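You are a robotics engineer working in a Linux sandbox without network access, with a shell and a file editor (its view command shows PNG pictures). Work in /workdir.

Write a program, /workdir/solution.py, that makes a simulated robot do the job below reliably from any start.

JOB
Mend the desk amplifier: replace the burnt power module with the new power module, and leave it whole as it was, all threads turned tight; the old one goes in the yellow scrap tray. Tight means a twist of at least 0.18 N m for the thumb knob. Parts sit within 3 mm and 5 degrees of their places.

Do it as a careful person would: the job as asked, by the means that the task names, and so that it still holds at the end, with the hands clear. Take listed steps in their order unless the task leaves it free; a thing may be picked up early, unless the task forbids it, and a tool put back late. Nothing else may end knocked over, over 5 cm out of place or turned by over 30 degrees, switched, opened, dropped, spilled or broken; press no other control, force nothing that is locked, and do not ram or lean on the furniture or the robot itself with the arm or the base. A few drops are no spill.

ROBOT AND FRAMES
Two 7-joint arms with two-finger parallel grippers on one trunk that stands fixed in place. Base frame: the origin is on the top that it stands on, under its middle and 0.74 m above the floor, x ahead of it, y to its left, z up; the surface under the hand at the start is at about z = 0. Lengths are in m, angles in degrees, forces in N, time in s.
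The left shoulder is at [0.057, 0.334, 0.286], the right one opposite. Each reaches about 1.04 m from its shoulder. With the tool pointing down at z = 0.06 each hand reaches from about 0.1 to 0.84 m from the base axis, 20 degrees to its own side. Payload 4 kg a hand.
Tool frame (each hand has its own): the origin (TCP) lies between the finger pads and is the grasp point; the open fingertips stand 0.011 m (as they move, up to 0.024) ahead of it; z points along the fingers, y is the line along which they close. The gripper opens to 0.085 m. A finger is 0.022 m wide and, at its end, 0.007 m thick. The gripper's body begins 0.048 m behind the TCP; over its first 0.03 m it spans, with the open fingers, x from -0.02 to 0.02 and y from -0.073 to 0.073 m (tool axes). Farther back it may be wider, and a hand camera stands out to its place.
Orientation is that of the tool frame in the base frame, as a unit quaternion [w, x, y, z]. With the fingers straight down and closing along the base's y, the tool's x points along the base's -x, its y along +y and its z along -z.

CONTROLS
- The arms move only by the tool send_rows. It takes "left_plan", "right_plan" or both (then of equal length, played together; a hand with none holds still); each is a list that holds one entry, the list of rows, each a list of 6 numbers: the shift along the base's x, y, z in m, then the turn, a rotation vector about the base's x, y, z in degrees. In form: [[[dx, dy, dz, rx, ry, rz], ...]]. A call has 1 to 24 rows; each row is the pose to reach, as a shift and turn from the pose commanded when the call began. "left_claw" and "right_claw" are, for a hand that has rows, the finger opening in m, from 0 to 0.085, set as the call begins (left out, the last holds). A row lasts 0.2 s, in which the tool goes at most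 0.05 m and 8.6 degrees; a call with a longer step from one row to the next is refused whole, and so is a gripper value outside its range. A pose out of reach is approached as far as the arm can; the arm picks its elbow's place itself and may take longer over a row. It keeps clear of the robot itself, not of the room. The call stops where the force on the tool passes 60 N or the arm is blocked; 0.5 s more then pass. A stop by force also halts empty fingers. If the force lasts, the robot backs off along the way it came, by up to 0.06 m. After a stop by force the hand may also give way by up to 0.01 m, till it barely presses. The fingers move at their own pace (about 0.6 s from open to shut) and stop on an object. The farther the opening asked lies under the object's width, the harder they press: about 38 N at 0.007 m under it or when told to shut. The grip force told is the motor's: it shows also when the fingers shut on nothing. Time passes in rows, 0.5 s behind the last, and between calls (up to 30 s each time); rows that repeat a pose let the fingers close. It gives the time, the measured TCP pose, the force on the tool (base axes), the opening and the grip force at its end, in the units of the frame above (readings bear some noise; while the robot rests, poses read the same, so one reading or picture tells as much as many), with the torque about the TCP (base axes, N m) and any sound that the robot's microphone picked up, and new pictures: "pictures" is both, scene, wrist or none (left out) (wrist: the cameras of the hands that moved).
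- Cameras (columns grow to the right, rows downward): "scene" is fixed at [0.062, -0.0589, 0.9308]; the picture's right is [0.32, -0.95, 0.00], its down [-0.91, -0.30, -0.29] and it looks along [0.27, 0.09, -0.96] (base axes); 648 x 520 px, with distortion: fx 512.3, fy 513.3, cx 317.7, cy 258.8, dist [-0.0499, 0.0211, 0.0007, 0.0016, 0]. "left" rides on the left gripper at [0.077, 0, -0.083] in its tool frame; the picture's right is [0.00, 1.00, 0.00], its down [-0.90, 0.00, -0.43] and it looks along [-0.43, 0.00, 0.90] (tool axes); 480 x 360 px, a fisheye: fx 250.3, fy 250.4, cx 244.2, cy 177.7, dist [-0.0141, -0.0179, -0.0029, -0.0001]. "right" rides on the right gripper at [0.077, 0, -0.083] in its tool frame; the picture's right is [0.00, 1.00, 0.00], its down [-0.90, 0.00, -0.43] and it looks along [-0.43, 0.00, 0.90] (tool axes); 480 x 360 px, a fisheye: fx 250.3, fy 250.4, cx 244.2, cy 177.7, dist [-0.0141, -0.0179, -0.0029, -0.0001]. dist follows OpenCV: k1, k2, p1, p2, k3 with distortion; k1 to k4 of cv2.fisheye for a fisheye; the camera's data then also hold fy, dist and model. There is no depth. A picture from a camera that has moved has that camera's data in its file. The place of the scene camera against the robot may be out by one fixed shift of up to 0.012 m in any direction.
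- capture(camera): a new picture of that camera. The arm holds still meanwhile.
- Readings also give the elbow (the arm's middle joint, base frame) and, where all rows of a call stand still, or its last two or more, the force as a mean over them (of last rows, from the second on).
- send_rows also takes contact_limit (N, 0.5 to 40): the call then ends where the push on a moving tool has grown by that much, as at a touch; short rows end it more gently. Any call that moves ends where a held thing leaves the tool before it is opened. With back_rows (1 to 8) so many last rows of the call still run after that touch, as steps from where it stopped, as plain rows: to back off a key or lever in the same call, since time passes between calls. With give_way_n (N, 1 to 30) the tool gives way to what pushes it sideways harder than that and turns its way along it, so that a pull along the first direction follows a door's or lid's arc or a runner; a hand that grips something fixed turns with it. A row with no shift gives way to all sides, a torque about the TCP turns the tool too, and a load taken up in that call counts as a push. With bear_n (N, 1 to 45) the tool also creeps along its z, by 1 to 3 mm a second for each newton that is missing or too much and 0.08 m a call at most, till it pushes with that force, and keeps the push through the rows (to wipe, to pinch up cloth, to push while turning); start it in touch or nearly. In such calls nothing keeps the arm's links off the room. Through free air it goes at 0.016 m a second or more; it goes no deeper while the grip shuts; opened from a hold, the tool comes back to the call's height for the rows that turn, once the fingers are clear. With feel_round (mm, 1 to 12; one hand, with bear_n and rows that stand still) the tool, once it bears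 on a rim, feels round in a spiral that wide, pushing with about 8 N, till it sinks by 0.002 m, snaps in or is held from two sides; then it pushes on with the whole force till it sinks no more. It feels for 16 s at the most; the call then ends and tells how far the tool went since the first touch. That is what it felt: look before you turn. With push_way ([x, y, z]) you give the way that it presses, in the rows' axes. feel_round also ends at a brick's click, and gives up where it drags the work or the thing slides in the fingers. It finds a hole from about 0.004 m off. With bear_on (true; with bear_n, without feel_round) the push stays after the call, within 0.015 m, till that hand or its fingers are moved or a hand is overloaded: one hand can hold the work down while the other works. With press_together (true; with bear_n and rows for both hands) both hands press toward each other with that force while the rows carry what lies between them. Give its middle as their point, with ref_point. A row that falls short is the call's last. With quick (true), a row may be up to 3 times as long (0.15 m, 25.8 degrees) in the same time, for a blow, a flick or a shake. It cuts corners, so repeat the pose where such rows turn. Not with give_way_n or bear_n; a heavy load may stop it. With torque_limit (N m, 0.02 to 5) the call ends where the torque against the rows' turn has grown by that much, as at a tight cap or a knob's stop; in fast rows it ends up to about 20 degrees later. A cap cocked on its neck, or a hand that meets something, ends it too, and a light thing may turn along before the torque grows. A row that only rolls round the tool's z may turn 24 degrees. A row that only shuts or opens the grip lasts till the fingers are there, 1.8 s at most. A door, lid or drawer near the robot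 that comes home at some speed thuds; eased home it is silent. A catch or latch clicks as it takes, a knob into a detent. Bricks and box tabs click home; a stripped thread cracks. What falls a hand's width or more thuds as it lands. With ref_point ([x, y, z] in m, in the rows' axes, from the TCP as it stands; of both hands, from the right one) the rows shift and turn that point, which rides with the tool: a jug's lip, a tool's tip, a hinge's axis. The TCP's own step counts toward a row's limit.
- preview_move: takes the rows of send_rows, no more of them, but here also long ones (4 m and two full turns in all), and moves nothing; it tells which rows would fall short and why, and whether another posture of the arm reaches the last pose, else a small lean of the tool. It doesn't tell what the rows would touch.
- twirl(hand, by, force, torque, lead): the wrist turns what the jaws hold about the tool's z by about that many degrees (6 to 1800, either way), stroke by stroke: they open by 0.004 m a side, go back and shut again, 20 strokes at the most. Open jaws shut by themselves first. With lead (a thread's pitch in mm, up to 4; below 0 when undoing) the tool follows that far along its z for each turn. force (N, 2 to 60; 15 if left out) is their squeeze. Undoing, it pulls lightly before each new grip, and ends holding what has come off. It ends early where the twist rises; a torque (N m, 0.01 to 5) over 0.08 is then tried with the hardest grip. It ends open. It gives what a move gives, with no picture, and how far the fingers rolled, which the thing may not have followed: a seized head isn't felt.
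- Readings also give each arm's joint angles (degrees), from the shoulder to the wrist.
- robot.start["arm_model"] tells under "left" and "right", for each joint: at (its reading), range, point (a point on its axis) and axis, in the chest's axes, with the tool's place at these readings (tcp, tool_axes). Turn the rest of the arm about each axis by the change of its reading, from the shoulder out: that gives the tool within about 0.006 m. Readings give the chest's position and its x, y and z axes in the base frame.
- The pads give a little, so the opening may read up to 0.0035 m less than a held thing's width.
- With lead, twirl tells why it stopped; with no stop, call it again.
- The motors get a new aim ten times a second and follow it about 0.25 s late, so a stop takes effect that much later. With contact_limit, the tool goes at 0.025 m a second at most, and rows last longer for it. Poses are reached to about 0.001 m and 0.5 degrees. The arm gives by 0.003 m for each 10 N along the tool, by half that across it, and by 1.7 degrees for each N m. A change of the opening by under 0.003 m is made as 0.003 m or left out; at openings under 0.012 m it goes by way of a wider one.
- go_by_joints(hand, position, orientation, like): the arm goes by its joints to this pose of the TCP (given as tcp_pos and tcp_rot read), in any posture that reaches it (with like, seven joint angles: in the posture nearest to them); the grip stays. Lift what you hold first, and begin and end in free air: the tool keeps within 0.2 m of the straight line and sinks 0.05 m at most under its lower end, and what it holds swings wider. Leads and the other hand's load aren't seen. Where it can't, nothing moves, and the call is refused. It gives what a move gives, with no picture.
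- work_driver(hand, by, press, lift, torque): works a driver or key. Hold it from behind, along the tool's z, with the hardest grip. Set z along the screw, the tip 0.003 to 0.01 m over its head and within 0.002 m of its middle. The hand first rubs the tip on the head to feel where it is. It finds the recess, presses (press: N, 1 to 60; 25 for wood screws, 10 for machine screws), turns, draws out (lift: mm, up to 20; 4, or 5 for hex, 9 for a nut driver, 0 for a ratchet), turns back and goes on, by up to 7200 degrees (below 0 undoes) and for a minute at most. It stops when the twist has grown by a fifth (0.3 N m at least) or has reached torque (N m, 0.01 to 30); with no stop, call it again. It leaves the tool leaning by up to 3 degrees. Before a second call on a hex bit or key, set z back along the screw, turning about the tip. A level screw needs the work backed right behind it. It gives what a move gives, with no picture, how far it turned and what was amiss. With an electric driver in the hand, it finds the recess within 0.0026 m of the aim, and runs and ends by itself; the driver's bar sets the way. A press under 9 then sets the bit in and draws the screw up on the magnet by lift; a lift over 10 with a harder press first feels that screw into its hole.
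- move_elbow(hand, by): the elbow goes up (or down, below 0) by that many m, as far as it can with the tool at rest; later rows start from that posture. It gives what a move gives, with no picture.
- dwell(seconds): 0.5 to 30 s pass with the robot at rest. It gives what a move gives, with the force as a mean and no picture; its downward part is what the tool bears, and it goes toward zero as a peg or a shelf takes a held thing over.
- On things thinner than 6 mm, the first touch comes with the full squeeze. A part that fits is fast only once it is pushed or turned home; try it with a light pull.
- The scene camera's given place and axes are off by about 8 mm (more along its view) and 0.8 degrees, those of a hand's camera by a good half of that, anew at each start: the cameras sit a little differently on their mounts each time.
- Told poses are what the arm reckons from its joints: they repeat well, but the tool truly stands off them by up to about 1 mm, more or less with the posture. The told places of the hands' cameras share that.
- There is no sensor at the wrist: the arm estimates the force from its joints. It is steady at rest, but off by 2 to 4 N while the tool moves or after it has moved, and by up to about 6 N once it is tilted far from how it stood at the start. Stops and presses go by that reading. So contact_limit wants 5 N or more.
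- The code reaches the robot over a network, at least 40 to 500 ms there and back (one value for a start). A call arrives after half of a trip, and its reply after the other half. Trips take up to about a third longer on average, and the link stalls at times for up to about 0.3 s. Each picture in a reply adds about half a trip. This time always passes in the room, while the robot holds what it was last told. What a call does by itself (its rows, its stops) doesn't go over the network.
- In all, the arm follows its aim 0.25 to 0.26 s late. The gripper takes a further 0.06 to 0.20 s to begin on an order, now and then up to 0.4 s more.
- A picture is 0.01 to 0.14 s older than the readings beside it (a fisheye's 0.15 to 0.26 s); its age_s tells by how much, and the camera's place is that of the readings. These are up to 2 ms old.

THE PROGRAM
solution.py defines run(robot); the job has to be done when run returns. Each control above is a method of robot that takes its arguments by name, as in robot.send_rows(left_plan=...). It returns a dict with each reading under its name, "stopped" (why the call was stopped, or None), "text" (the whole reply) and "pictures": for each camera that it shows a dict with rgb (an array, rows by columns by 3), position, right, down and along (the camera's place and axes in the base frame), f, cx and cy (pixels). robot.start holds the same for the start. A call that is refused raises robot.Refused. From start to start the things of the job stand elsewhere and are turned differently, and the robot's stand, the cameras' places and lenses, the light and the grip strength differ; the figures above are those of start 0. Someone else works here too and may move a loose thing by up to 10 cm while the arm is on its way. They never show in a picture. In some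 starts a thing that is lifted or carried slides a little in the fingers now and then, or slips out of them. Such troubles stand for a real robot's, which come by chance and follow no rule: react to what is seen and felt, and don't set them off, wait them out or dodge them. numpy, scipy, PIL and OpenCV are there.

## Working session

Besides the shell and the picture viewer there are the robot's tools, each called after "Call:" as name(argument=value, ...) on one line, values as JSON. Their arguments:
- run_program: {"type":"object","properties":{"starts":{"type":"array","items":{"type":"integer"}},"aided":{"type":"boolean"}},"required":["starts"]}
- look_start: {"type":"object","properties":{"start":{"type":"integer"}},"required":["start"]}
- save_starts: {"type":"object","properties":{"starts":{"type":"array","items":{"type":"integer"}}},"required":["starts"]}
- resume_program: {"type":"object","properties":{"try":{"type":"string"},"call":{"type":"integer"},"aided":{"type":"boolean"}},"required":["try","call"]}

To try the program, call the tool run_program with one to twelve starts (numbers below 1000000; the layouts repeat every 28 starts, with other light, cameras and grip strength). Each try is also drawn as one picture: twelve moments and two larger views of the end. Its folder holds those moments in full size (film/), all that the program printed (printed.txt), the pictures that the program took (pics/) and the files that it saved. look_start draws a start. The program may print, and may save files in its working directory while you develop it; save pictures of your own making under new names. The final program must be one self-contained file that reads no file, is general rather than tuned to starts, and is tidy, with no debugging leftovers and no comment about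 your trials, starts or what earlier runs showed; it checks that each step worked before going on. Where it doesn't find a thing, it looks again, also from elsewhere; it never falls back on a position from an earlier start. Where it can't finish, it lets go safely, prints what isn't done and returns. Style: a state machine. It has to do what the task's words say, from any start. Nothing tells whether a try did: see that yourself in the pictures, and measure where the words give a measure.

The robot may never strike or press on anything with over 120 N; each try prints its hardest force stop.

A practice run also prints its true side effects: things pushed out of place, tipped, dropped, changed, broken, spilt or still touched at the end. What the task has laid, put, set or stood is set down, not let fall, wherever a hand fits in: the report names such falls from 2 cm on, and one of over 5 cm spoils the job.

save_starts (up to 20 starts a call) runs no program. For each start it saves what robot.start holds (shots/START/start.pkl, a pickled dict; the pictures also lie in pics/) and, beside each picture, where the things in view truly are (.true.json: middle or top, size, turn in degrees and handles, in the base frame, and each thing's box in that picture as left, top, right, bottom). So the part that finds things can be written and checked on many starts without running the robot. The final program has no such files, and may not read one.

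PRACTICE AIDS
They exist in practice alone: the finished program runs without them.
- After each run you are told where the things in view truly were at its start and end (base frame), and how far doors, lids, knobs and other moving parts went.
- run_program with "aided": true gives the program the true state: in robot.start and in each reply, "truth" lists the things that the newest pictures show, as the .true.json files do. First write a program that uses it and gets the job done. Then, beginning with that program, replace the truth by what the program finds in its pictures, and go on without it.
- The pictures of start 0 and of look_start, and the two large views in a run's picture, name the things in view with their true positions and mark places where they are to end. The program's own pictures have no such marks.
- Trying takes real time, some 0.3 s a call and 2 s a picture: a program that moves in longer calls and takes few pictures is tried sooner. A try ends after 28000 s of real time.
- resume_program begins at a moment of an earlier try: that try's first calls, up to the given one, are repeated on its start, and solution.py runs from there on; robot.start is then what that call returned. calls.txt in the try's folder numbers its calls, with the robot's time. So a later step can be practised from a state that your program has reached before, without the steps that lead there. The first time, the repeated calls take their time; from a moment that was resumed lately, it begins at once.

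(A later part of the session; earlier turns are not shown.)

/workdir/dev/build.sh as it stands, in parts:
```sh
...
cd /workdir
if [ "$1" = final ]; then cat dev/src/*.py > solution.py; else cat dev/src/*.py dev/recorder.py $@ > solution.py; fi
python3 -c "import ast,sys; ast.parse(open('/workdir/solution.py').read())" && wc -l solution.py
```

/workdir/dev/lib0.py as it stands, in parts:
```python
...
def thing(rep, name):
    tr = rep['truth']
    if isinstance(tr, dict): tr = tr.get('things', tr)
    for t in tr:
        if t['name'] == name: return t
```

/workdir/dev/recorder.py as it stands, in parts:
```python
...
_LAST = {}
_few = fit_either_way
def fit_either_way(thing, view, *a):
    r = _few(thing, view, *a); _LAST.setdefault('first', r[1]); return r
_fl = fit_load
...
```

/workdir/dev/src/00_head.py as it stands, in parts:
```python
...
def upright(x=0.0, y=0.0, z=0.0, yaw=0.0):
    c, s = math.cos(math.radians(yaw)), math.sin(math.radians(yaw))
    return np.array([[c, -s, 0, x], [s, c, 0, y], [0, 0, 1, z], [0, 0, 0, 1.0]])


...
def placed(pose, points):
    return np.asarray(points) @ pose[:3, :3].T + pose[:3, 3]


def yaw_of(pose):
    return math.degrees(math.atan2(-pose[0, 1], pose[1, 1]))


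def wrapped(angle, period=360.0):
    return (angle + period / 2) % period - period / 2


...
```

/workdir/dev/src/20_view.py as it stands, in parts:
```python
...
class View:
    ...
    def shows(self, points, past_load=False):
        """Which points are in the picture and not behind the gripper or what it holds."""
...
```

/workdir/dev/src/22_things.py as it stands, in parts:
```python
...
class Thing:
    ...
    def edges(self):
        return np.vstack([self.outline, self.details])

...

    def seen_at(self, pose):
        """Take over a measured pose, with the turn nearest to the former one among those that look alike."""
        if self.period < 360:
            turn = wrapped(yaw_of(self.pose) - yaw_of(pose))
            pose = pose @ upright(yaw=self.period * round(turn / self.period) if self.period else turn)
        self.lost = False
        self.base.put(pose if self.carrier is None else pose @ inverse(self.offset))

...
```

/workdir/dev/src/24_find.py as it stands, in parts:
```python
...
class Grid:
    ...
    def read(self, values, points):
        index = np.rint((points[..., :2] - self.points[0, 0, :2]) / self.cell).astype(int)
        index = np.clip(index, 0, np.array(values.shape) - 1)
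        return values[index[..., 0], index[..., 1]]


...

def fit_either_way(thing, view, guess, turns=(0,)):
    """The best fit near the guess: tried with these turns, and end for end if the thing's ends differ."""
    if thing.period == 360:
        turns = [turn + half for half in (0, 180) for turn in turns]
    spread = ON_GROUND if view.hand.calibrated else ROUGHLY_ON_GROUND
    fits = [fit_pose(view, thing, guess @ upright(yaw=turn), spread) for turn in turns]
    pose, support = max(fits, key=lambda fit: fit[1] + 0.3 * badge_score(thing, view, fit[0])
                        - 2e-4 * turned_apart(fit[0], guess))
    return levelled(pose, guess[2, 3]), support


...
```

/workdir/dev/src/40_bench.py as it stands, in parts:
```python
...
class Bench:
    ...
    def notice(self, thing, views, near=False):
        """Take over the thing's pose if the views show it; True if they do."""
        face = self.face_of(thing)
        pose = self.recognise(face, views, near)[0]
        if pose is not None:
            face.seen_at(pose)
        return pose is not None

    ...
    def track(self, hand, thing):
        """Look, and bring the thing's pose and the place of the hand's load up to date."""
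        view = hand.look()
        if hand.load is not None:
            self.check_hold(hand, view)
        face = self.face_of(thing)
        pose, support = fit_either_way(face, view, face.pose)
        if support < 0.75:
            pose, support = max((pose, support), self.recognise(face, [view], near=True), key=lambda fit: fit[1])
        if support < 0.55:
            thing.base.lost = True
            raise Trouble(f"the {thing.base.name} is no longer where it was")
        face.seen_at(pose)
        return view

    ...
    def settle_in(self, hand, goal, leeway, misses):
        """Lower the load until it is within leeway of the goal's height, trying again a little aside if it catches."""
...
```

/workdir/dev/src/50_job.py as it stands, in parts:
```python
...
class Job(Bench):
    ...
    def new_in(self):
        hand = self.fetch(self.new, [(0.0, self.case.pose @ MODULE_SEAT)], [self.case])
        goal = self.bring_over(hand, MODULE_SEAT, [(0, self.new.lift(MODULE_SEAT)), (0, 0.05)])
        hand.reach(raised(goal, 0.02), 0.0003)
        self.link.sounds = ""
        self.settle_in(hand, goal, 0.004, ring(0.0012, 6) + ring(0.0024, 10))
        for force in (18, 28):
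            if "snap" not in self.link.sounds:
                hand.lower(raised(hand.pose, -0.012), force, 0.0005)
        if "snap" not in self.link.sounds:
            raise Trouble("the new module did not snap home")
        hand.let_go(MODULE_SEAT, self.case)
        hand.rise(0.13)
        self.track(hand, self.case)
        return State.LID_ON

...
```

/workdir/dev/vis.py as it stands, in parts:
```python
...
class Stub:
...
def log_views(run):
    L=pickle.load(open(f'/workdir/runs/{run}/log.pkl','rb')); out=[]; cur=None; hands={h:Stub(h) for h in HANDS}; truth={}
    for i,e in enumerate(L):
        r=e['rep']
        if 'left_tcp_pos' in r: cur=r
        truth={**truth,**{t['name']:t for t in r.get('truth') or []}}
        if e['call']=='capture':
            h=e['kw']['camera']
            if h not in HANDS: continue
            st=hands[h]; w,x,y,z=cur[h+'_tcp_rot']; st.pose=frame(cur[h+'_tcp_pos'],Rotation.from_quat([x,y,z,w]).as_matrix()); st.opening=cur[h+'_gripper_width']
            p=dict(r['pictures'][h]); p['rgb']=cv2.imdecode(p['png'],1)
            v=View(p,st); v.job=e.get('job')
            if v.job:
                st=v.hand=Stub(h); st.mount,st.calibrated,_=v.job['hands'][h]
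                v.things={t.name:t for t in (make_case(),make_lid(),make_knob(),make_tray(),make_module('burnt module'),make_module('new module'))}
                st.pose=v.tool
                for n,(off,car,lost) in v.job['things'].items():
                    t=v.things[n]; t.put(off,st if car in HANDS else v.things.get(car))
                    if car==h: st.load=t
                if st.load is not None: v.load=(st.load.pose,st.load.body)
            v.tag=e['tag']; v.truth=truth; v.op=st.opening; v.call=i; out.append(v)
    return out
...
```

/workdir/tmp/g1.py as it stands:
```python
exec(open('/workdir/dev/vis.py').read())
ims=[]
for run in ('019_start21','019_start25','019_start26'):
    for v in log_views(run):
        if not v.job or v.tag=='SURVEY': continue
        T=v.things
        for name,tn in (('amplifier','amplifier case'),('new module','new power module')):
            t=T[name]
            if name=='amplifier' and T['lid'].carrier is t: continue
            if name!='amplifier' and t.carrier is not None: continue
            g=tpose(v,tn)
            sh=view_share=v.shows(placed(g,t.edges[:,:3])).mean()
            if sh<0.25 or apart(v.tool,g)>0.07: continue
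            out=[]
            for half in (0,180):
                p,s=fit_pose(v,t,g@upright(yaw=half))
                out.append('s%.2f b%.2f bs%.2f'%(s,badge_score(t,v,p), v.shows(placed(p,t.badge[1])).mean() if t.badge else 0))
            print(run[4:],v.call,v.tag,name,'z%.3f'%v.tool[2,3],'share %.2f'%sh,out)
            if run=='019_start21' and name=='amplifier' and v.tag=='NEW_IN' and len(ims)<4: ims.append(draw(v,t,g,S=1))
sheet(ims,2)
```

View /workdir/tmp/m1.png

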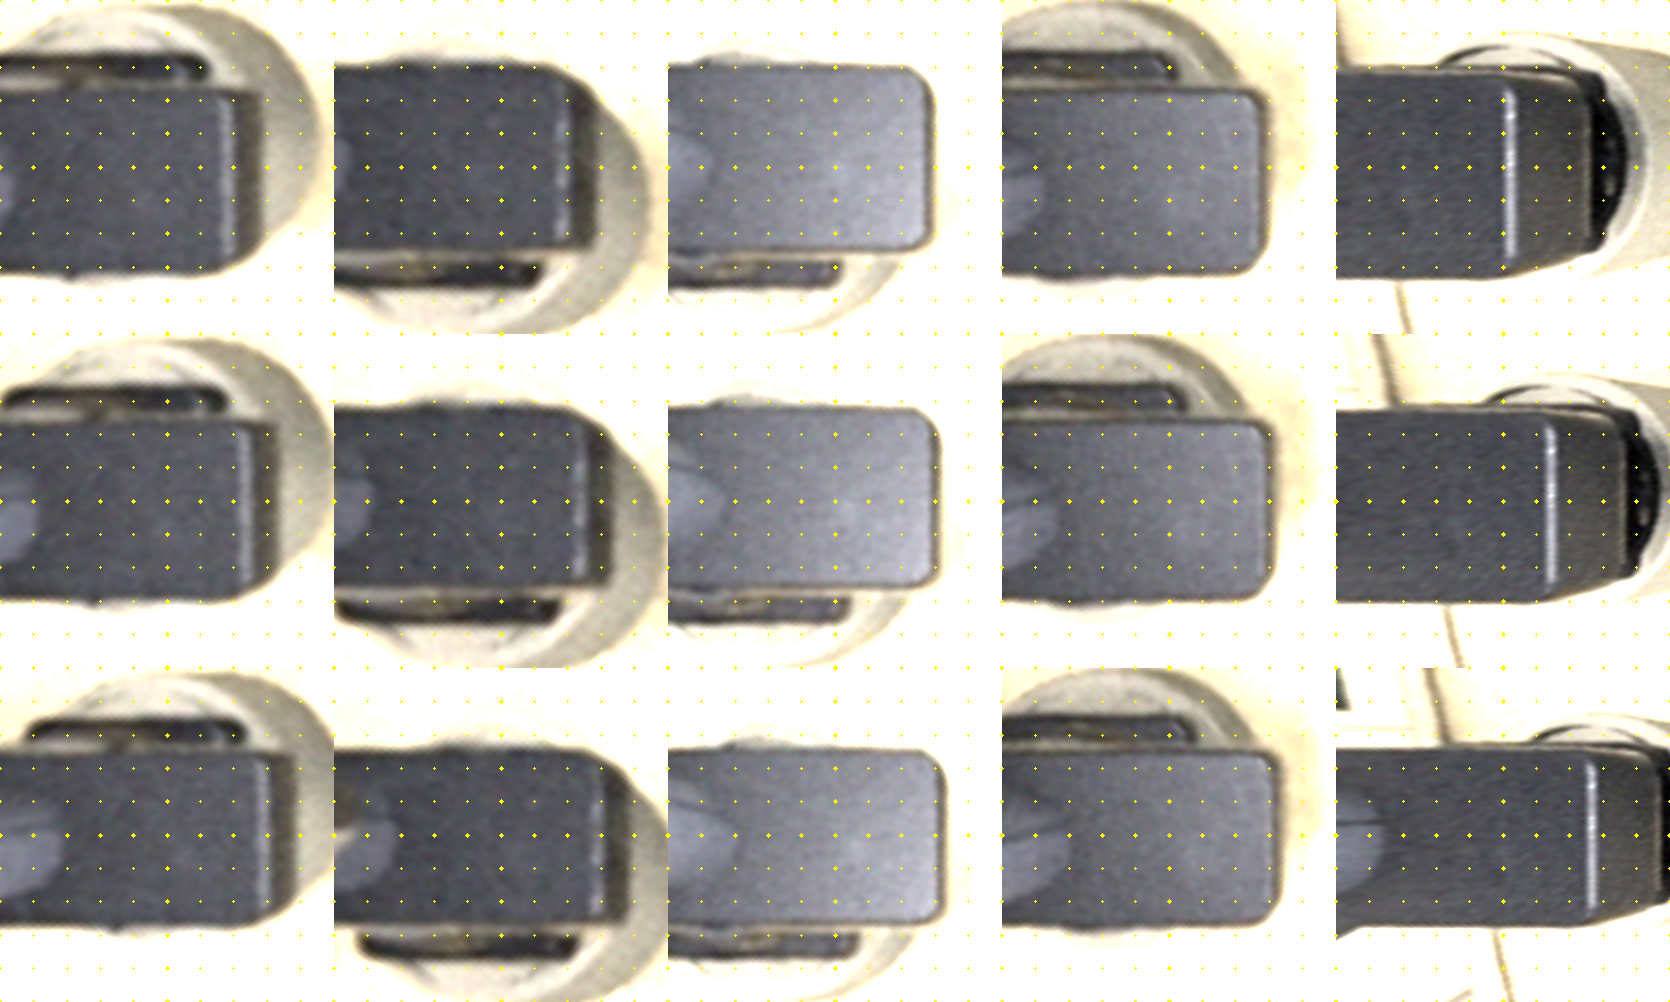

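```bash
cd /workdir && python3 - <<'EOF'
s=open('dev/vis.py').read()
s=s.replace("st=v.hand=Stub(h); st.mount","op=st.opening; st=v.hand=Stub(h); st.opening=op; st.mount")
open('dev/vis.py','w').write(s)
EOF
python3 tmp/g1.py
```

```text
start21 80 LID_OFF amplifier z0.156 share 0.25 ['s1.00 b0.00 bs0.00', 's1.00 b0.00 bs0.00']
start21 89 LID_OFF amplifier z0.160 share 1.00 ['s1.00 b0.95 bs1.00', 's0.86 b0.00 bs1.00']
start21 95 OLD_OUT amplifier z0.141 share 0.61 ['s0.99 b0.97 bs1.00', 's0.82 b0.01 bs1.00']
start21 97 OLD_OUT amplifier z0.141 share 0.60 ['s0.99 b0.94 bs1.00', 's0.85 b0.02 bs1.00']
start21 99 OLD_OUT amplifier z0.082 share 0.30 ['s0.92 b0.98 bs1.00', 's0.89 b0.00 bs1.00']
start21 107 OLD_OUT amplifier z0.142 share 0.51 ['s1.00 b0.00 bs0.00', 's1.00 b0.14 bs1.00']
start21 127 NEW_IN new module z0.141 share 1.00 ['s0.98 b0.00 bs0.00', 's0.76 b0.00 bs0.00']
start21 130 NEW_IN new module z0.141 share 1.00 ['s0.99 b0.00 bs0.00', 's0.79 b0.00 bs0.00']
start21 132 NEW_IN new module z0.076 share 0.95 ['s0.96 b0.00 bs0.00', 's0.70 b0.00 bs0.00']
start21 143 NEW_IN amplifier z0.139 share 0.51 ['s1.00 b0.00 bs0.00', 's1.00 b0.18 bs1.00']
start21 146 NEW_IN amplifier z0.139 share 0.49 ['s1.00 b1.00 bs1.00', 's1.00 b0.00 bs0.00']
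start21 149 NEW_IN amplifier z0.138 share 0.49 ['s1.00 b0.00 bs0.00', 's1.00 b0.18 bs1.00']
start21 152 NEW_IN amplifier z0.139 share 0.49 ['s1.00 b0.99 bs1.00', 's1.00 b0.00 bs0.00']
start21 155 NEW_IN amplifier z0.139 share 0.51 ['s1.00 b0.00 bs0.00', 's1.00 b0.20 bs1.00']
start21 158 NEW_IN amplifier z0.139 share 0.49 ['s0.94 b0.99 bs1.00', 's0.94 b0.00 bs0.00']
start21 161 NEW_IN amplifier z0.138 share 0.50 ['s1.00 b0.00 bs0.00', 's1.00 b0.17 bs1.00']
start21 168 NEW_IN new module z0.139 share 1.00 ['s0.99 b0.00 bs0.00', 's0.74 b0.00 bs0.00']
start25 71 LID_OFF amplifier z0.157 share 0.27 ['s1.00 b0.00 bs0.00', 's1.00 b0.00 bs0.00']
start25 80 LID_OFF amplifier z0.160 share 1.00 ['s0.97 b0.73 bs1.00', 's0.86 b0.00 bs1.00']
start25 87 OLD_OUT amplifier z0.141 share 0.93 ['s0.96 b0.74 bs1.00', 's0.86 b0.04 bs1.00']
start25 89 OLD_OUT amplifier z0.083 share 0.65 ['s0.83 b0.76 bs1.00', 's0.80 b0.01 bs1.00']
start25 97 OLD_OUT amplifier z0.141 share 0.84 ['s0.96 b0.73 bs1.00', 's0.83 b0.09 bs0.33']
start25 116 NEW_IN new module z0.142 share 1.00 ['s0.98 b0.00 bs0.00', 's0.82 b0.00 bs0.00']
start25 118 NEW_IN new module z0.140 share 1.00 ['s1.00 b0.00 bs0.00', 's0.82 b0.00 bs0.00']
start25 120 NEW_IN new module z0.077 share 1.00 ['s0.73 b0.00 bs0.00', 's0.74 b0.00 bs0.00']
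start25 124 NEW_IN new module z0.141 share 1.00 ['s0.99 b0.00 bs0.00', 's0.82 b0.00 bs0.00']
start25 127 NEW_IN new module z0.141 share 1.00 ['s0.99 b0.00 bs0.00', 's0.82 b0.00 bs0.00']
start25 129 NEW_IN new module z0.076 share 1.00 ['s0.77 b0.00 bs0.00', 's0.77 b0.00 bs0.00']
start25 144 NEW_IN new module z0.143 share 1.00 ['s1.00 b0.00 bs0.00', 's0.85 b0.00 bs0.00']
start25 150 NEW_IN new module z0.141 share 1.00 ['s0.99 b0.00 bs0.00', 's0.79 b0.00 bs0.00']
start25 152 NEW_IN new module z0.077 share 0.93 ['s0.87 b0.00 bs0.00', 's0.65 b0.00 bs0.00']
start25 162 NEW_IN amplifier z0.140 share 0.84 ['s0.95 b0.75 bs1.00', 's0.86 b0.08 bs0.33']
start25 164 NEW_IN amplifier z0.101 share 0.61 ['s0.88 b0.75 bs1.00', 's0.83 b0.00 bs0.00']
start25 175 NEW_IN amplifier z0.130 share 0.91 ['s0.94 b0.76 bs1.00', 's0.85 b0.00 bs1.00']
start25 192 LID_ON amplifier z0.157 share 0.53 ['s0.88 b0.35 bs0.50', 's0.86 b0.00 bs0.50']
start26 69 LID_OFF amplifier z0.156 share 0.27 ['s1.00 b0.00 bs0.00', 's1.00 b0.00 bs0.00']
start26 78 LID_OFF amplifier z0.160 share 1.00 ['s0.95 b0.91 bs1.00', 's0.81 b0.08 bs1.00']
start26 86 OLD_OUT amplifier z0.141 share 0.93 ['s0.96 b0.70 bs1.00', 's0.86 b0.07 bs1.00']
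start26 88 OLD_OUT amplifier z0.083 share 0.66 ['s0.79 b0.55 bs1.00', 's0.84 b0.00 bs1.00']
start26 90 OLD_OUT amplifier z0.084 share 0.66 ['s0.79 b0.55 bs1.00', 's0.85 b0.00 bs1.00']
start26 98 OLD_OUT amplifier z0.141 share 0.84 ['s0.94 b0.72 bs1.00', 's0.83 b0.15 bs0.33']
start26 118 NEW_IN new module z0.141 share 1.00 ['s0.98 b0.00 bs0.00', 's0.77 b0.00 bs0.00']
start26 121 NEW_IN new module z0.141 share 1.00 ['s0.96 b0.00 bs0.00', 's0.77 b0.00 bs0.00']
start26 123 NEW_IN new module z0.076 share 0.98 ['s0.92 b0.00 bs0.00', 's0.71 b0.00 bs0.00']
start26 134 NEW_IN amplifier z0.141 share 0.85 ['s0.98 b0.67 bs1.00', 's0.85 b0.25 bs0.67']
start26 136 NEW_IN amplifier z0.101 share 0.76 ['s0.87 b0.73 bs1.00', 's0.84 b0.00 bs0.00']
start26 145 NEW_IN amplifier z0.130 share 0.91 ['s0.96 b0.70 bs1.00', 's0.86 b0.07 bs1.00']
start26 162 LID_ON amplifier z0.156 share 0.53 ['s0.93 b0.38 bs0.50', 's0.87 b0.07 bs0.50']
```

```bash
cd /workdir && python3 - <<'EOF'
import re
def sub(f,a,b,n=1):
    s=open(f).read(); assert s.count(a)>=1,(f,a); open(f,'w').write(s.replace(a,b) if n==0 else s.replace(a,b,n))
sub('dev/src/22_things.py','''    def seen_at(self, pose):
        """Take over a measured pose, with the turn nearest to the former one among those that look alike."""
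        if self.period < 360:
            turn = wrapped(yaw_of(self.pose) - yaw_of(pose))
            pose = pose @ upright(yaw=self.period * round(turn / self.period) if self.period else turn)
''','''    def seen_at(self, pose, whole=True):
        """Take over a measured pose, with the turn nearest to the former one among those that look alike.

        Only a view of the whole thing can tell one end from the other.
        """
        period = self.period if whole else min(self.period, 180)
        turn = wrapped(yaw_of(self.pose) - yaw_of(pose))
        pose = pose @ upright(yaw=period * round(turn / period) if period else turn)
''')
sub('dev/src/24_find.py','''def fit_either_way(thing, view, guess, turns=(0,)):
    """The best fit near the guess: tried with these turns, and end for end if the thing's ends differ."""
    if thing.period == 360:
''','''def fit_near(thing, view, guess, turns=(0,), either_way=True):
    """The best fit near the guess: tried with these turns, and end for end if the thing's ends differ."""
    if thing.period == 360 and either_way:
''')
sub('dev/src/24_find.py','fit_either_way(','fit_near(',0)
sub('dev/src/40_bench.py','''        pose, support = fit_either_way(face, view, face.pose)
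''','''        whole = hand.pose[2, 3] > 0.12 and view.shows(placed(face.pose, face.edges[:, :3])).mean() > 0.95
        pose, support = fit_near(face, view, face.pose, either_way=whole)
''')
sub('dev/src/40_bench.py','''        face.seen_at(pose)
        return view''','''        face.seen_at(pose, whole)
        return view''')
sub('dev/recorder.py','''_few = fit_either_way
def fit_either_way(thing, view, *a):
    r = _few(thing, view, *a);''','''_few = fit_near
def fit_near(thing, view, *a, **k):
    r = _few(thing, view, *a, **k);''')
sub('dev/src/50_job.py','self.settle_in(hand, goal, 0.004,','self.settle_in(hand, goal, 0.0055,')
EOF
dev/build.sh && python3 dev/mock.py 3 21 2>&1 | tail -5
```

```text
1591 solution.py
The amplifier is mended.
3 sim 756 calls 132 cpu 4.1 [0.029 0.038 0.042 0.01  0.032] tw:l >(0.10 -0.13) lid:l 0.061 >(0.25 -0.18) burnt:r 0.043 >(0.20 0.20) new:l 0.036 lid:l 0.032 thumb:l 0.014 tw:l
The amplifier is mended.
21 sim 776 calls 139 cpu 4.0 [0.029 0.039 0.008 0.01  0.017] tw:l >(0.21 -0.18) lid:r 0.063 >(0.21 0.13) burnt:l 0.043 >(0.05 -0.20) new:r 0.008 lid:r 0.032 thumb:l 0.014 tw:l
```

Call:
run_program(starts=[21,1,3,5,6,8,9,10,11,12,14,16], aided=true)

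```text
start 21: the program ran to its end; ended at 696 s after 231 calls; force stops 0; side effects: none; picture: runs/020_start21/film.png
truly, at the start (base frame, m): amplifier case middle [0.215, -0.047, 0.04], turned 77.0 degrees; amplifier lid middle [0.214, -0.046, 0.055], turned 77.0 degrees; new power module middle [-0.002, 0.095, 0.018], turned 103.0 degrees; thumb knob middle [0.214, -0.046, 0.075], turned 77.0 degrees; scrap tray top [0.05, -0.195, 0.004], turned 90.0 degrees
truly, at the end (base frame, m): amplifier case middle [0.213, -0.046, 0.04], turned 78.0 degrees; amplifier lid middle [0.213, -0.046, 0.055], turned 78.0 degrees; thumb knob middle [0.213, -0.182, 0.007], turned 105.0 degrees; burnt power module middle [0.048, -0.196, 0.022], turned 45.0 degrees; scrap tray top [0.05, -0.195, 0.004], turned 90.0 degrees
truly, parts that move: kitchen scale tare button slides from 0 (shut) to 2 (open) mm: -0 at the start, -0 to -0 on the way, -0 at the end
2  0. ] err(-0.2 0.3 2.7) -1 tilt 0
[144 510s]   track r z0.101 amplifier s0.91 (0.2131 -0.0475 0.0000) y77.9 t0.0 err(-1.6 0.6 0.0) -0 tilt 0
[151 523s]   contact 8 z 0.0549 load z 0.0106 [2.6, -0.5, 0.4]
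   [152 527s send_rows] right joints allow a turn about the tool's z of: [250.0, -230.0] | heard: snap | stopped in row 15 (right hand): the force on the tool changed by as much as was asked; the commanded pose now lies on the row's line, as far along as the tool got
[152 527s]   contact 18 z 0.0536 load z 0.0093 [3.1, -0.3, -3.0]
[155 531s]   track r z0.131 amplifier s1.00 (0.2136 -0.0476 0.0000) y78.0 t0.0 err(-1.6 0.1 0.0) -0 tilt 0
[155 531s] ===== LID_ON
[155 531s]   pick lid right (0.2123 0.1311 0.0000) y-0.0 t0.0 err(0.3 -0.9 0.0) -0 tilt 0 grip (0.0000 0.0000 0.0355) y-90.0 t0.0 gap 0.032
[159 537s]   track r z0.156 lid s0.99 (0.2122 0.1313 0.0000) y-0.0 t0.0 err(0.2 -0.7 0.0) -0 tilt 0
[161 540s]   track r z0.065 lid s0.89 (0.2125 0.1316 0.0000) y-0.0 t0.0 err(0.5 -0.4 0.0) -0 tilt 0
[169 554s]   load lid s0.75 change [-0.2 -0.4 -0.5] [0.  0.2 0.1] err(0.4 -1.2 -0.4) -0 tilt 0
[172 562s]   load lid s0.72 change [-0.   0.4  0.9] [ 0.1  0.  -0.1] err(-0.6 -0.8 0.9) -0 tilt 0
[172 562s]   track r z0.157 amplifier s0.91 (0.2138 -0.0469 0.0000) y78.0 t0.0 err(-1.0 0.0 0.0) 0 tilt 0
[179 576s]   contact 8 z 0.0841 load z 0.0480 [-0.2, -2.3, -1.8]
[183 582s]   contact 8 z 0.0840 load z 0.0479 [-0.2, -2.6, 1.0]
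[188 589s]   contact 8 z 0.0840 load z 0.0479 [-1.5, 1.7, -0.4]
[193 596s]   contact 8 z 0.0877 load z 0.0516 [4.6, -0.8, -1.1]
While trying to put the lid back on: the lid slipped out of the fingers.
[199 604s]   search lid
[229 688s]   found lid (0.1938 -0.1097 0.0000) y168.0 t0.0 err(5.5 66.3 -42.0) 90 tilt 0
[229 688s] ===== LID_ON
While trying to put the lid back on: no hand can get at the lid.
[229 688s] ===== LID_ON
While trying to put the lid back on: no hand can get at the lid.
[229 688s] ===== LID_ON
While trying to put the lid back on: no hand can get at the lid.
[229 688s] ===== LID_ON
While trying to put the lid back on: no hand can get at the lid.
[229 688s] ===== LID_ON
While trying to put the lid back on: no hand can get at the lid.
[229 688s] ===== LID_ON
While trying to put the lid back on: no hand can get at the lid.
[229 688s] ===== LID_ON
While trying to put the lid back on: no hand can get at the lid.
Not done: put the lid back on; start the thumb knob on its thread; turn the thumb knob tight.
calls 232 clock 696.2 real 966

start 1: the program ran to its end; ended at 835 s after 221 calls; force stops 0; side effects: none; picture: runs/020_start1/film.png
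truly, at the start (base frame, m): amplifier case middle [0.222, -0.041, 0.04], turned -159.0 degrees; amplifier lid middle [0.222, -0.041, 0.055], turned -159.0 degrees; new power module middle [0.235, -0.315, 0.018], turned -95.0 degrees; thumb knob middle [0.222, -0.042, 0.075], turned -159.0 degrees; scrap tray top [0.25, 0.195, 0.004], turned -90.0 degrees; leaflet middle [0.463, -0.091, 0.133], turned -86.0 degrees; lid middle [0.42, 0.47, 0.23], turned -70.0 degrees; yellow scrap tray middle [0.25, 0.195, 0.012], turned -90.0 degrees; water bottle middle [0.42, 0.47, 0.127], turned -70.0 degrees
truly, at the end (base frame, m): amplifier case middle [0.221, -0.041, 0.04], turned -159.0 degrees; amplifier lid middle [0.221, -0.041, 0.055], turned -159.0 degrees; new power module middle [0.184, -0.056, 0.025], turned -159.0 degrees; thumb knob middle [0.221, -0.041, 0.075], turned -141.0 degrees; burnt power module middle [0.249, 0.196, 0.022], turned -180.0 degrees; scrap tray top [0.25, 0.195, 0.004], turned -90.0 degrees
truly, parts that move: kitchen scale tare button slides from 0 (shut) to 2 (open) mm: -0 at the start, -0 to -0 on the way, -0 at the end
.0, -1.7, 1.9]
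[134 510s]   track l z0.130 amplifier s1.00 (0.2211 -0.0426 0.0000) y-158.9 t0.0 err(0.5 1.5 0.0) 0 tilt 0
[134 510s] ===== LID_ON
[134 510s]   pick lid right (0.1164 0.1444 0.0000) y90.1 t0.0 err(0.4 -0.4 0.0) 0 tilt 0 grip (0.0000 0.0000 0.0355) y-90.0 t0.0 gap 0.032
[143 528s]   track r z0.155 lid s1.00 (0.1166 0.1444 0.0000) y90.0 t0.0 err(0.4 -0.6 0.0) 0 tilt 0
[145 531s]   track r z0.065 lid s0.99 (0.1165 0.1444 0.0000) y90.0 t0.0 err(0.4 -0.5 0.0) 0 tilt 0
[153 546s]   load lid s0.83 change [ 0.1 -0.3  0.1] [-0.  -0.1 -0.1] err(0.5 -1.4 0.1) -0 tilt 0
[156 552s]   load lid s0.73 change [ 0.2 -0.2 -0.3] [-0.2 -0.1  0. ] err(0.9 -1.0 0.8) -0 tilt 0
[156 552s]   track r z0.156 amplifier s0.89 (0.2226 -0.0418 0.0000) y-159.1 t0.0 err(-1.3 1.3 0.0) -0 tilt 0
[161 564s]   contact 8 z 0.0776 load z 0.0418 [0.4, -0.6, 0.8]
[164 568s]   track r z0.130 lid s0.96 (0.2225 -0.0415 0.0420) y20.8 t0.0 err(0.3 -0.7 0.0) -0 tilt 0
[164 568s] ===== KNOB_ON
[164 568s]   pick thumb knob right (0.3086 -0.1802 0.0000) y-0.1 t0.0 err(1.6 -0.2 0.0) -0 tilt 0 grip (0.0000 0.0000 0.0245) y-45.0 t0.0 gap 0.015
[168 576s]   track r z0.120 thumb knob s0.90 (0.3083 -0.1807 0.0000) y-0.1 t0.0 err(1.3 -0.7 0.0) -0 tilt 0
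[170 579s]   track r z0.054 thumb knob s0.76 (0.3086 -0.1813 0.0000) y-0.1 t0.0 err(1.6 -1.3 0.0) -0 tilt 0
[178 594s]   load thumb knob s0.71 change [ 0.1 -0.   0.5] [-0.4 -0.1  0. ] err(1.8 -1.2 0.5) -0 tilt 0
[181 598s]   load thumb knob s0.68 change [0.  0.  0.1] [-0.2 -0.2 -0. ] err(1.6 -1.0 -0.0) -0 tilt 0
[181 598s]   track r z0.119 lid s0.99 (0.2225 -0.0411 0.0420) y20.8 t0.0 err(0.5 -0.3 0.0) -0 tilt 0
[185 606s]   contact 8 z 0.1033 load z 0.0795 [0.2, -0.1, 0.7]
[190 614s]   contact 8 z 0.1043 load z 0.0805 [0.9, -0.8, 0.9]
[195 622s]   contact 8 z 0.1042 load z 0.0804 [0.6, -1.1, 1.4]
[200 630s]   contact 8 z 0.1043 load z 0.0805 [0.8, -0.3, 1.2]
[205 638s]   contact 8 z 0.0980 load z 0.0742 [0.9, 0.9, 0.5]
[208 664s] ===== TIGHTEN
[211 674s]   track r z0.127 lid s0.99 (0.2228 -0.0412 0.0420) y20.8 t0.0 err(0.7 -0.4 0.0) -0 tilt 0
   [215 823s twirl] head pan, tilt: [3.8, 67.7] | fingers rolled: 785.0 | strokes: 7 | stopped: the twist at the wrist rose to the torque asked for
[215 823s]   twirl right 1805.0 z 0.0921 [ 61.9  23.4   1.1 126.    0.   30.  -54.1]
[218 826s]   track r z0.131 lid s0.80 (0.2217 -0.0413 0.0420) y20.6 t0.0 err(0.6 -0.5 0.0) -0 tilt 0
[218 826s] ===== CLEAR
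The amplifier is mended.
calls 222 clock 834.5 real 1244

start 3: the program ran to its end; ended at 746 s after 217 calls; force stops 0; side effects: none; picture: runs/020_start3/film.png
truly, at the start (base frame, m): amplifier case middle [0.198, -0.006, 0.04], turned -67.0 degrees; amplifier lid middle [0.199, -0.006, 0.055], turned -67.0 degrees; new power module middle [0.039, -0.147, 0.018], turned -159.0 degrees; thumb knob middle [0.199, -0.006, 0.075], turned -67.0 degrees; scrap tray top [0.2, 0.195, 0.004], turned -90.0 degrees; leaflet middle [0.466, -0.036, 0.133], turned -75.0 degrees; lid middle [0.37, 0.47, 0.23], turned -70.0 degrees; water bottle middle [0.37, 0.47, 0.127], turned -70.0 degrees; yellow scrap tray middle [0.2, 0.195, 0.012], turned -90.0 degrees
truly, at the end (base frame, m): amplifier case middle [0.197, -0.007, 0.04], turned -67.0 degrees; amplifier lid middle [0.198, -0.006, 0.055], turned -67.0 degrees; thumb knob middle [0.198, -0.006, 0.075], turned 76.0 degrees; burnt power module middle [0.2, 0.196, 0.022], turned -46.0 degrees; scrap tray top [0.2, 0.195, 0.004], turned -90.0 degrees
truly, parts that move: kitchen scale tare button slides from 0 (shut) to 2 (open) mm: -0 at the start, -0 to -0 on the way, -0 at the end
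ut the tool's z of: [240.0, -220.0] | heard: snap | stopped in row 18 (left hand): the force on the tool changed by as much as was asked; the commanded pose now lies on the row's line, as far along as the tool got
[145 470s]   contact 18 z 0.0585 load z 0.0087 [0.8, -0.5, -1.0]
[148 474s]   track l z0.131 amplifier s0.97 (0.1976 -0.0056 0.0000) y-67.0 t0.0 err(-0.5 -0.3 0.0) 0 tilt 0
[148 474s] ===== LID_ON
[148 474s]   pick lid left (0.2469 -0.1821 0.0000) y-149.9 t0.0 err(1.0 -0.5 0.0) 0 tilt 0 grip (0.0000 0.0000 0.0355) y90.0 t0.0 gap 0.032
[152 485s]   track l z0.157 lid s1.00 (0.2472 -0.1822 0.0000) y-149.9 t0.0 err(0.8 -0.2 0.0) 0 tilt 0
[154 487s]   track l z0.065 lid s0.99 (0.2476 -0.1823 0.0000) y-150.0 t0.0 err(0.5 0.0 0.0) 0 tilt 0
[162 499s]   load lid s0.93 change [ 0.4 -0.2 -0.1] [ 0.1 -0.6  0.1] err(0.3 -0.0 0.3) -0 tilt 0
[165 503s]   load lid s0.79 change [-0.6 -0.1 -6.8] [ 0.1  0.8 -0.2] err(-0.9 -1.0 0.8) 0 tilt 1
[165 503s]   track l z0.156 amplifier s0.86 (0.1977 -0.0056 0.0000) y-67.0 t0.0 err(-0.4 -0.1 0.0) 0 tilt 0
[172 515s]   contact 8 z 0.0853 load z 0.0422 [-0.4, -0.1, 1.8]
[175 518s]   track l z0.130 lid s0.97 (0.1974 -0.0057 0.0420) y-67.0 t0.0 err(-0.9 -1.4 0.0) 0 tilt 0
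[175 518s] ===== KNOB_ON
[175 518s]   pick thumb knob left (0.1015 -0.1328 0.0000) y-150.2 t0.0 err(2.6 -0.6 0.0) -0 tilt 0 grip (0.0000 0.0000 0.0245) y180.0 t0.0 gap 0.014
[179 523s]   track l z0.119 thumb knob s0.90 (0.1025 -0.1317 0.0000) y-150.2 t0.0 err(1.2 -1.0 0.0) -0 tilt 0
[181 525s]   track l z0.054 thumb knob s0.70 (0.1033 -0.1319 0.0000) y-150.2 t0.0 err(0.5 -0.5 0.0) -0 tilt 0
[189 537s]   load thumb knob s0.56 change [-0.1 -0.2  0.5] [ 0.1  0.3 -0. ] err(-0.1 -0.5 1.1) -0 tilt 0
[192 546s]   load thumb knob s0.58 change [-0.4  0.3  2.1] [-0.1 -0.  -0. ] err(0.0 -0.1 2.1) -0 tilt 1
[192 546s]   track l z0.120 lid s1.00 (0.1977 -0.0058 0.0420) y-67.0 t0.0 err(-0.7 -1.1 0.0) -0 tilt 0
[196 552s]   contact 8 z 0.0988 load z 0.0762 [0.0, 1.2, 3.5]
[199 577s] ===== TIGHTEN
[206 589s]   track r z0.127 lid s1.00 (0.1985 -0.0056 0.0420) y-67.0 t0.0 err(0.8 0.2 0.0) -0 tilt 0
   [212 738s twirl] fingers rolled: 800.0 | strokes: 7 | stopped: the twist at the wrist rose to the torque asked for
[212 738s]   twirl right 1820.0 z 0.0923 [ 69.3  25.4   2.4 121.7  -0.2  32.9 -63.6]
[215 741s]   track r z0.130 lid s0.95 (0.1984 -0.0064 0.0420) y-67.7 t0.0 err(0.5 0.2 0.0) -1 tilt 0
[215 741s] ===== CLEAR
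The amplifier is mended.
calls 218 clock 746.2 real 1113

start 5: the program ran to its end; ended at 755 s after 212 calls; force stops 0; side effects: none; picture: runs/020_start5/film.png
truly, at the start (base frame, m): amplifier case middle [0.19, 0.019, 0.04], turned -104.0 degrees; amplifier lid middle [0.19, 0.019, 0.055], turned -104.0 degrees; new power module middle [0.219, -0.153, 0.018], turned -98.0 degrees; thumb knob middle [0.19, 0.019, 0.075], turned -104.0 degrees; scrap tray top [0.25, 0.195, 0.004], turned -90.0 degrees; lid middle [0.42, 0.47, 0.23], turned -70.0 degrees; leaflet middle [0.468, -0.036, 0.133], turned -75.0 degrees; water bottle middle [0.42, 0.47, 0.127], turned -70.0 degrees; yellow scrap tray middle [0.25, 0.195, 0.012], turned -90.0 degrees; mug middle [0.28, 0.48, 0.068], turned -120.0 degrees
truly, at the end (base frame, m): amplifier case middle [0.19, 0.019, 0.04], turned -103.0 degrees; amplifier lid middle [0.19, 0.019, 0.055], turned -103.0 degrees; thumb knob middle [0.19, 0.019, 0.075], turned -132.0 degrees; burnt power module middle [0.251, 0.197, 0.022], turned -90.0 degrees; scrap tray top [0.25, 0.195, 0.004], turned -90.0 degrees
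truly, parts that move: kitchen scale tare button slides from 0 (shut) to 2 (open) mm: -0 at the start, -0 to -0 on the way, -0 at the end
w a turn about the tool's z of: [210.0, -220.0] | heard: snap | stopped in row 16 (left hand): the force on the tool changed by as much as was asked; the commanded pose now lies on the row's line, as far along as the tool got
[140 479s]   contact 18 z 0.0537 load z 0.0092 [-1.8, -0.1, -2.3]
[143 482s]   track l z0.130 amplifier s0.98 (0.1900 0.0190 0.0000) y-103.9 t0.0 err(0.0 0.0 0.0) -1 tilt 0
[143 482s] ===== LID_ON
[143 482s]   pick lid left (0.2840 -0.2642 0.0000) y-149.9 t0.0 err(0.1 0.2 0.0) 0 tilt 0 grip (0.0000 0.0000 0.0355) y-90.0 t0.0 gap 0.032
[147 488s]   track l z0.156 lid s0.98 (0.2844 -0.2640 0.0000) y-149.9 t0.0 err(-0.4 0.2 0.0) 0 tilt 0
[149 490s]   track l z0.065 lid s0.81 (0.2835 -0.2645 0.0000) y-150.0 t0.0 err(0.7 0.1 0.0) 0 tilt 0
[157 503s]   load lid s0.98 change [ 0.  -1.5 -0.7] [-0.1  0.1 -0. ] err(0.4 -0.2 -0.4) -0 tilt 0
[160 512s]   load lid s0.79 change [-0.2  1.   0.3] [-0.1  0.2 -0.3] err(-0.4 0.5 0.1) -0 tilt 0
[160 512s]   track l z0.156 amplifier s0.89 (0.1899 0.0196 0.0000) y-103.8 t0.0 err(-0.6 -0.3 0.0) -1 tilt 0
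[167 523s]   contact 8 z 0.0778 load z 0.0420 [-1.6, -0.4, -1.3]
[170 526s]   track l z0.130 lid s0.96 (0.1899 0.0191 0.0420) y76.1 t0.0 err(0.1 0.1 0.0) -1 tilt 0
[170 526s] ===== KNOB_ON
[170 526s]   pick thumb knob left (0.3090 -0.0242 0.0000) y0.0 t0.0 err(-0.0 -0.2 0.0) 0 tilt 0 grip (0.0000 0.0000 0.0245) y-0.0 t0.0 gap 0.014
[174 530s]   track l z0.119 thumb knob s0.98 (0.3096 -0.0246 0.0000) y-0.0 t0.0 err(0.6 -0.6 0.0) -0 tilt 0
[176 532s]   track l z0.054 thumb knob s0.68 (0.3093 -0.0242 0.0000) y-0.0 t0.0 err(0.3 -0.2 0.0) 0 tilt 0
[184 544s]   load thumb knob s0.60 change [ 1.5  0.  -1.4] [-0.  -0.1 -0. ] err(2.0 0.0 -0.8) 0 tilt 1
[187 556s]   load thumb knob s0.56 change [-0.3  0.1  1.4] [-0.1 -0.2 -0. ] err(2.1 -0.4 -0.0) -0 tilt 1
[187 556s]   track l z0.120 lid s0.98 (0.1899 0.0187 0.0420) y76.2 t0.0 err(-0.3 0.0 0.0) -1 tilt 0
[191 562s]   contact 8 z 0.0978 load z 0.0737 [-6.7, -1.5, 1.5]
[194 587s] ===== TIGHTEN
[201 598s]   track r z0.127 lid s0.95 (0.1909 0.0190 0.0420) y76.7 t0.0 err(0.1 -0.8 0.0) -0 tilt 0
   [207 747s twirl] fingers rolled: 821.0 | strokes: 7 | stopped: the twist at the wrist rose to the torque asked for
[207 747s]   twirl right 1831.0 z 0.0919 [ 70.7  27.    1.9 118.5  -1.6  33.9 -64.8]
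[210 750s]   track r z0.131 lid s0.98 (0.1911 0.0182 0.0420) y76.6 t0.0 err(-0.5 -1.3 0.0) -0 tilt 0
[210 750s] ===== CLEAR
The amplifier is mended.
calls 213 clock 755.1 real 1093

start 6: the program ran to its end; ended at 910 s after 311 calls; force stops 0; side effects: none; picture: runs/020_start6/film.png
truly, at the start (base frame, m): amplifier case middle [0.215, 0.023, 0.04], turned -91.0 degrees; amplifier lid middle [0.215, 0.023, 0.055], turned -91.0 degrees; new power module middle [0.121, -0.137, 0.018], turned -89.0 degrees; thumb knob middle [0.215, 0.023, 0.075], turned -91.0 degrees; scrap tray top [0.25, 0.195, 0.004], turned -90.0 degrees; lid middle [0.42, 0.47, 0.23], turned -70.0 degrees; leaflet middle [0.466, 0.087, 0.133], turned -84.0 degrees; water bottle middle [0.42, 0.47, 0.127], turned -70.0 degrees; yellow scrap tray middle [0.25, 0.195, 0.012], turned -90.0 degrees; mug middle [0.28, 0.48, 0.068], turned -120.0 degrees; parts bin middle [0.62, 0.5, 0.083], turned -90.0 degrees
truly, at the end (base frame, m): amplifier case middle [0.215, 0.023, 0.04], turned -91.0 degrees; amplifier lid middle [0.215, 0.023, 0.055], turned -91.0 degrees; new power module middle [0.215, -0.017, 0.025], turned -91.0 degrees; thumb knob middle [0.215, 0.023, 0.075], turned 3.0 degrees
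truly, parts that move: kitchen scale tare button slides from 0 (shut) to 2 (open) mm: -0 at the start, -0 to -0 on the way, -0 at the end
.1 -0.2 -0. ] err(0.1 -0.8 1.6) 1 tilt 1
[199 586s]   track r z0.156 amplifier s0.93 (0.2162 0.0239 0.0000) y-90.6 t0.0 err(-0.9 1.2 0.0) 0 tilt 0
[206 598s]   contact 8 z 0.0773 load z 0.0420 [-0.4, -2.0, 0.5]
[209 601s]   track r z0.130 lid s0.99 (0.2166 0.0237 0.0420) y89.4 t0.0 err(0.7 -0.6 0.0) 0 tilt 0
[209 601s] ===== KNOB_ON
[209 601s]   pick thumb knob right (0.3338 -0.0123 0.0000) y0.0 t0.0 err(3.8 -0.3 0.0) 0 tilt 0 grip (0.0000 0.0000 0.0245) y-0.0 t0.0 gap 0.014
[213 614s]   track r z0.119 thumb knob s0.94 (0.3315 -0.0116 0.0000) y0.0 t0.0 err(1.5 0.4 0.0) 0 tilt 0
[215 616s]   track r z0.119 thumb knob s0.86 (0.3318 -0.0120 0.0000) y0.0 t0.0 err(1.8 -0.0 0.0) 0 tilt 0
[217 618s]   track r z0.054 thumb knob s0.70 (0.3325 -0.0115 0.0000) y0.0 t0.0 err(2.5 0.5 0.0) 0 tilt 0
[223 628s]   load thumb knob s0.47 change [ 0.4  0.2 -0.3] [-0.1 -0.4 -0. ] err(2.9 0.1 -0.3) -0 tilt 0
[226 632s]   load thumb knob s0.44 change [ 0.2  0.1 -0.5] [-0.1 -0.3 -0. ] err(3.3 0.3 -0.7) -0 tilt 0
[226 632s]   track r z0.120 lid s0.97 (0.2166 0.0241 0.0420) y89.3 t0.0 err(1.2 -0.6 0.0) 0 tilt 0
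[230 638s]   contact 8 z 0.1044 load z 0.0798 [-1.0, -0.4, 1.2]
[235 644s]   contact 8 z 0.1046 load z 0.0800 [-0.1, 0.1, 0.9]
[240 650s]   contact 8 z 0.1045 load z 0.0799 [-0.8, -2.0, 0.0]
[245 656s]   contact 8 z 0.1046 load z 0.0800 [-1.0, -1.3, 0.9]
[250 663s]   contact 8 z 0.1043 load z 0.0797 [-0.7, -2.6, 1.1]
[255 669s]   contact 8 z 0.1043 load z 0.0797 [0.7, -2.1, 2.0]
[260 675s]   contact 8 z 0.1042 load z 0.0796 [0.3, -1.6, 1.1]
[265 681s]   contact 8 z 0.1042 load z 0.0796 [-0.6, -0.4, 1.9]
[270 687s]   contact 8 z 0.1043 load z 0.0797 [-1.1, -1.8, 1.0]
[275 694s]   contact 8 z 0.1044 load z 0.0798 [-1.2, -0.8, 0.2]
[280 700s]   contact 8 z 0.1043 load z 0.0797 [-0.8, -1.8, 0.4]
[285 706s]   contact 8 z 0.1044 load z 0.0798 [-0.8, -1.5, 0.4]
[290 712s]   contact 8 z 0.1043 load z 0.0797 [0.3, -0.9, 1.7]
[295 719s]   contact 8 z 0.0980 load z 0.0734 [-1.0, 0.4, 0.4]
[298 744s] ===== TIGHTEN
[301 754s]   track r z0.127 lid s0.97 (0.2167 0.0236 0.0420) y89.4 t0.0 err(0.6 -0.7 0.0) 0 tilt 0
   [305 901s twirl] fingers rolled: 816.0 | strokes: 7 | stopped: the twist at the wrist rose to the torque asked for
[305 901s]   twirl right 1826.0 z 0.0923 [ 69.8  28.7   5.6 114.9  -5.   37.3 -72.9]
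[308 904s]   track r z0.130 lid s0.97 (0.2165 0.0234 0.0420) y89.4 t0.0 err(0.4 -1.5 0.0) 0 tilt 0
[308 904s] ===== CLEAR
The amplifier is mended.
calls 312 clock 909.9 real 1320

start 8: the program ran to its end; ended at 804 s after 263 calls; force stops 0; side effects: none; picture: runs/020_start8/film.png
truly, at the start (base frame, m): amplifier case middle [0.203, 0.017, 0.04], turned -117.0 degrees; amplifier lid middle [0.203, 0.017, 0.055], turned -117.0 degrees; new power module middle [0.247, -0.168, 0.018], turned 34.0 degrees; thumb knob middle [0.203, 0.017, 0.075], turned -117.0 degrees; scrap tray top [0.25, 0.195, 0.004], turned -90.0 degrees; leaflet middle [0.494, 0.071, 0.133], turned -111.0 degrees; lid middle [0.42, 0.47, 0.23], turned -70.0 degrees; yellow scrap tray middle [0.25, 0.195, 0.012], turned -90.0 degrees; water bottle middle [0.42, 0.47, 0.127], turned -70.0 degrees; mug middle [0.28, 0.48, 0.068], turned -120.0 degrees; parts bin middle [0.62, 0.5, 0.083], turned -90.0 degrees
truly, at the end (base frame, m): amplifier case middle [0.202, 0.017, 0.04], turned -117.0 degrees; amplifier lid middle [0.203, 0.017, 0.055], turned -117.0 degrees; thumb knob middle [0.203, 0.017, 0.075], turned 78.0 degrees; burnt power module middle [0.25, 0.196, 0.022], turned -91.0 degrees; scrap tray top [0.25, 0.195, 0.004], turned -90.0 degrees
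5 0.0) 0 tilt 0
[155 494s]   load lid s0.94 change [0.5 0.2 0. ] [ 0.2 -0.8  0.2] err(0.6 0.4 -0.2) 0 tilt 0
[159 499s]   load lid s0.77 change [ 0.   0.  -0.2] [ 0.2  0.1 -0.1] err(0.1 0.2 0.4) -0 tilt 0
[159 499s]   track l z0.155 amplifier s0.88 (0.2029 0.0178 0.0000) y-117.0 t0.0 err(-1.1 0.5 0.0) -0 tilt 0
[164 509s]   contact 8 z 0.0777 load z 0.0419 [-1.0, -0.5, -1.5]
[167 512s]   track l z0.131 lid s0.86 (0.2035 0.0179 0.0420) y62.9 t0.0 err(0.5 0.9 0.0) -0 tilt 0
[167 512s] ===== KNOB_ON
[167 512s]   pick thumb knob left (0.3432 0.0961 0.0000) y-120.2 t0.0 err(0.3 -0.7 0.0) -0 tilt 0 grip (0.0000 0.0000 0.0245) y135.0 t0.0 gap 0.014
[171 517s]   track l z0.120 thumb knob s0.78 (0.3447 0.0967 0.0000) y-120.2 t0.0 err(-1.0 0.3 0.0) -0 tilt 0
[173 519s]   track l z0.054 thumb knob s0.66 (0.3463 0.0961 0.0000) y-120.2 t0.0 err(-1.2 2.0 0.0) -0 tilt 0
[179 528s]   load thumb knob s0.65 change [ 0.1 -0.2 -0.7] [0.2 0.2 0. ] err(-2.0 1.3 -0.5) -0 tilt 1
[182 540s]   load thumb knob s0.72 change [ 0.4  0.4 -0.2] [0.1 0.7 0. ] err(-1.4 2.4 -0.9) 0 tilt 1
[182 540s]   track l z0.120 lid s0.92 (0.2032 0.0182 0.0420) y62.9 t0.0 err(0.7 1.3 0.0) -0 tilt 0
[186 546s]   contact 8 z 0.1040 load z 0.0791 [-0.3, -1.0, 0.6]
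[191 552s]   contact 8 z 0.1037 load z 0.0788 [-0.4, 0.2, 0.4]
[196 558s]   contact 8 z 0.1037 load z 0.0788 [-0.5, 0.6, 0.1]
[201 563s]   contact 8 z 0.1037 load z 0.0788 [-0.3, -0.3, 0.2]
[206 569s]   contact 8 z 0.1037 load z 0.0788 [-0.7, 0.7, 1.4]
[209 573s]   contact 8 z 0.1040 load z 0.0791 [-0.9, 0.0, 1.4]
[214 578s]   contact 8 z 0.1039 load z 0.0790 [-0.6, -0.5, 0.2]
[219 584s]   contact 8 z 0.1038 load z 0.0789 [-0.4, 0.9, 0.3]
[222 588s]   contact 8 z 0.1039 load z 0.0790 [-0.2, 1.2, 0.0]
[227 594s]   contact 8 z 0.1037 load z 0.0788 [-1.0, 0.2, 0.3]
[232 600s]   contact 8 z 0.1036 load z 0.0787 [-0.9, 0.5, 1.0]
[237 606s]   contact 8 z 0.1038 load z 0.0789 [1.2, 0.2, -0.7]
[242 613s]   contact 8 z 0.0975 load z 0.0726 [-0.2, -0.7, 0.2]
[245 637s] ===== TIGHTEN
[252 648s]   track r z0.128 lid s0.94 (0.2032 0.0164 0.0420) y62.8 t0.0 err(-0.9 0.4 0.0) -0 tilt 0
   [258 796s twirl] fingers rolled: 816.0 | strokes: 7 | stopped: the twist at the wrist rose to the torque asked for
[258 796s]   twirl right 1826.0 z 0.0923 [ 67.   27.5   0.5 117.4  -2.2  35.2 -61. ]
[261 799s]   track r z0.130 lid s0.97 (0.2026 0.0174 0.0420) y62.9 t0.0 err(0.2 0.6 0.0) -0 tilt 0
[261 799s] ===== CLEAR
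The amplifier is mended.
calls 264 clock 804.0 real 1254

start 9: the program ran to its end; ended at 924 s after 334 calls; force stops 0; side effects: none; picture: runs/020_start9/film.png
truly, at the start (base frame, m): amplifier case middle [0.258, 0.008, 0.04], turned -117.0 degrees; amplifier lid middle [0.259, 0.008, 0.055], turned -117.0 degrees; new power module middle [0.093, -0.063, 0.018], turned -165.0 degrees; thumb knob middle [0.259, 0.008, 0.075], turned -117.0 degrees; scrap tray top [0.25, 0.195, 0.004], turned -90.0 degrees; lid middle [0.42, 0.47, 0.23], turned -70.0 degrees; leaflet middle [0.502, 0.102, 0.133], turned -82.0 degrees; water bottle middle [0.42, 0.47, 0.127], turned -70.0 degrees; yellow scrap tray middle [0.25, 0.195, 0.012], turned -90.0 degrees; mug middle [0.28, 0.48, 0.068], turned -120.0 degrees; parts bin middle [0.62, 0.5, 0.083], turned -90.0 degrees
truly, at the end (base frame, m): amplifier case middle [0.258, 0.008, 0.04], turned -117.0 degrees; amplifier lid middle [0.259, 0.008, 0.055], turned -117.0 degrees; thumb knob middle [0.259, 0.008, 0.075], turned -146.0 degrees; burnt power module middle [0.25, 0.195, 0.022], turned 180.0 degrees; scrap tray top [0.25, 0.195, 0.004], turned -90.0 degrees
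truly, parts that move: kitchen scale tare button slides from 0 (shut) to 2 (open) mm: -0 at the start, -0 to -0 on the way, -0 at the end
7 0.2) -0 tilt 0
[221 611s]   track l z0.157 amplifier s0.90 (0.2604 0.0080 0.0000) y-117.4 t0.0 err(-1.1 2.1 0.0) -0 tilt 0
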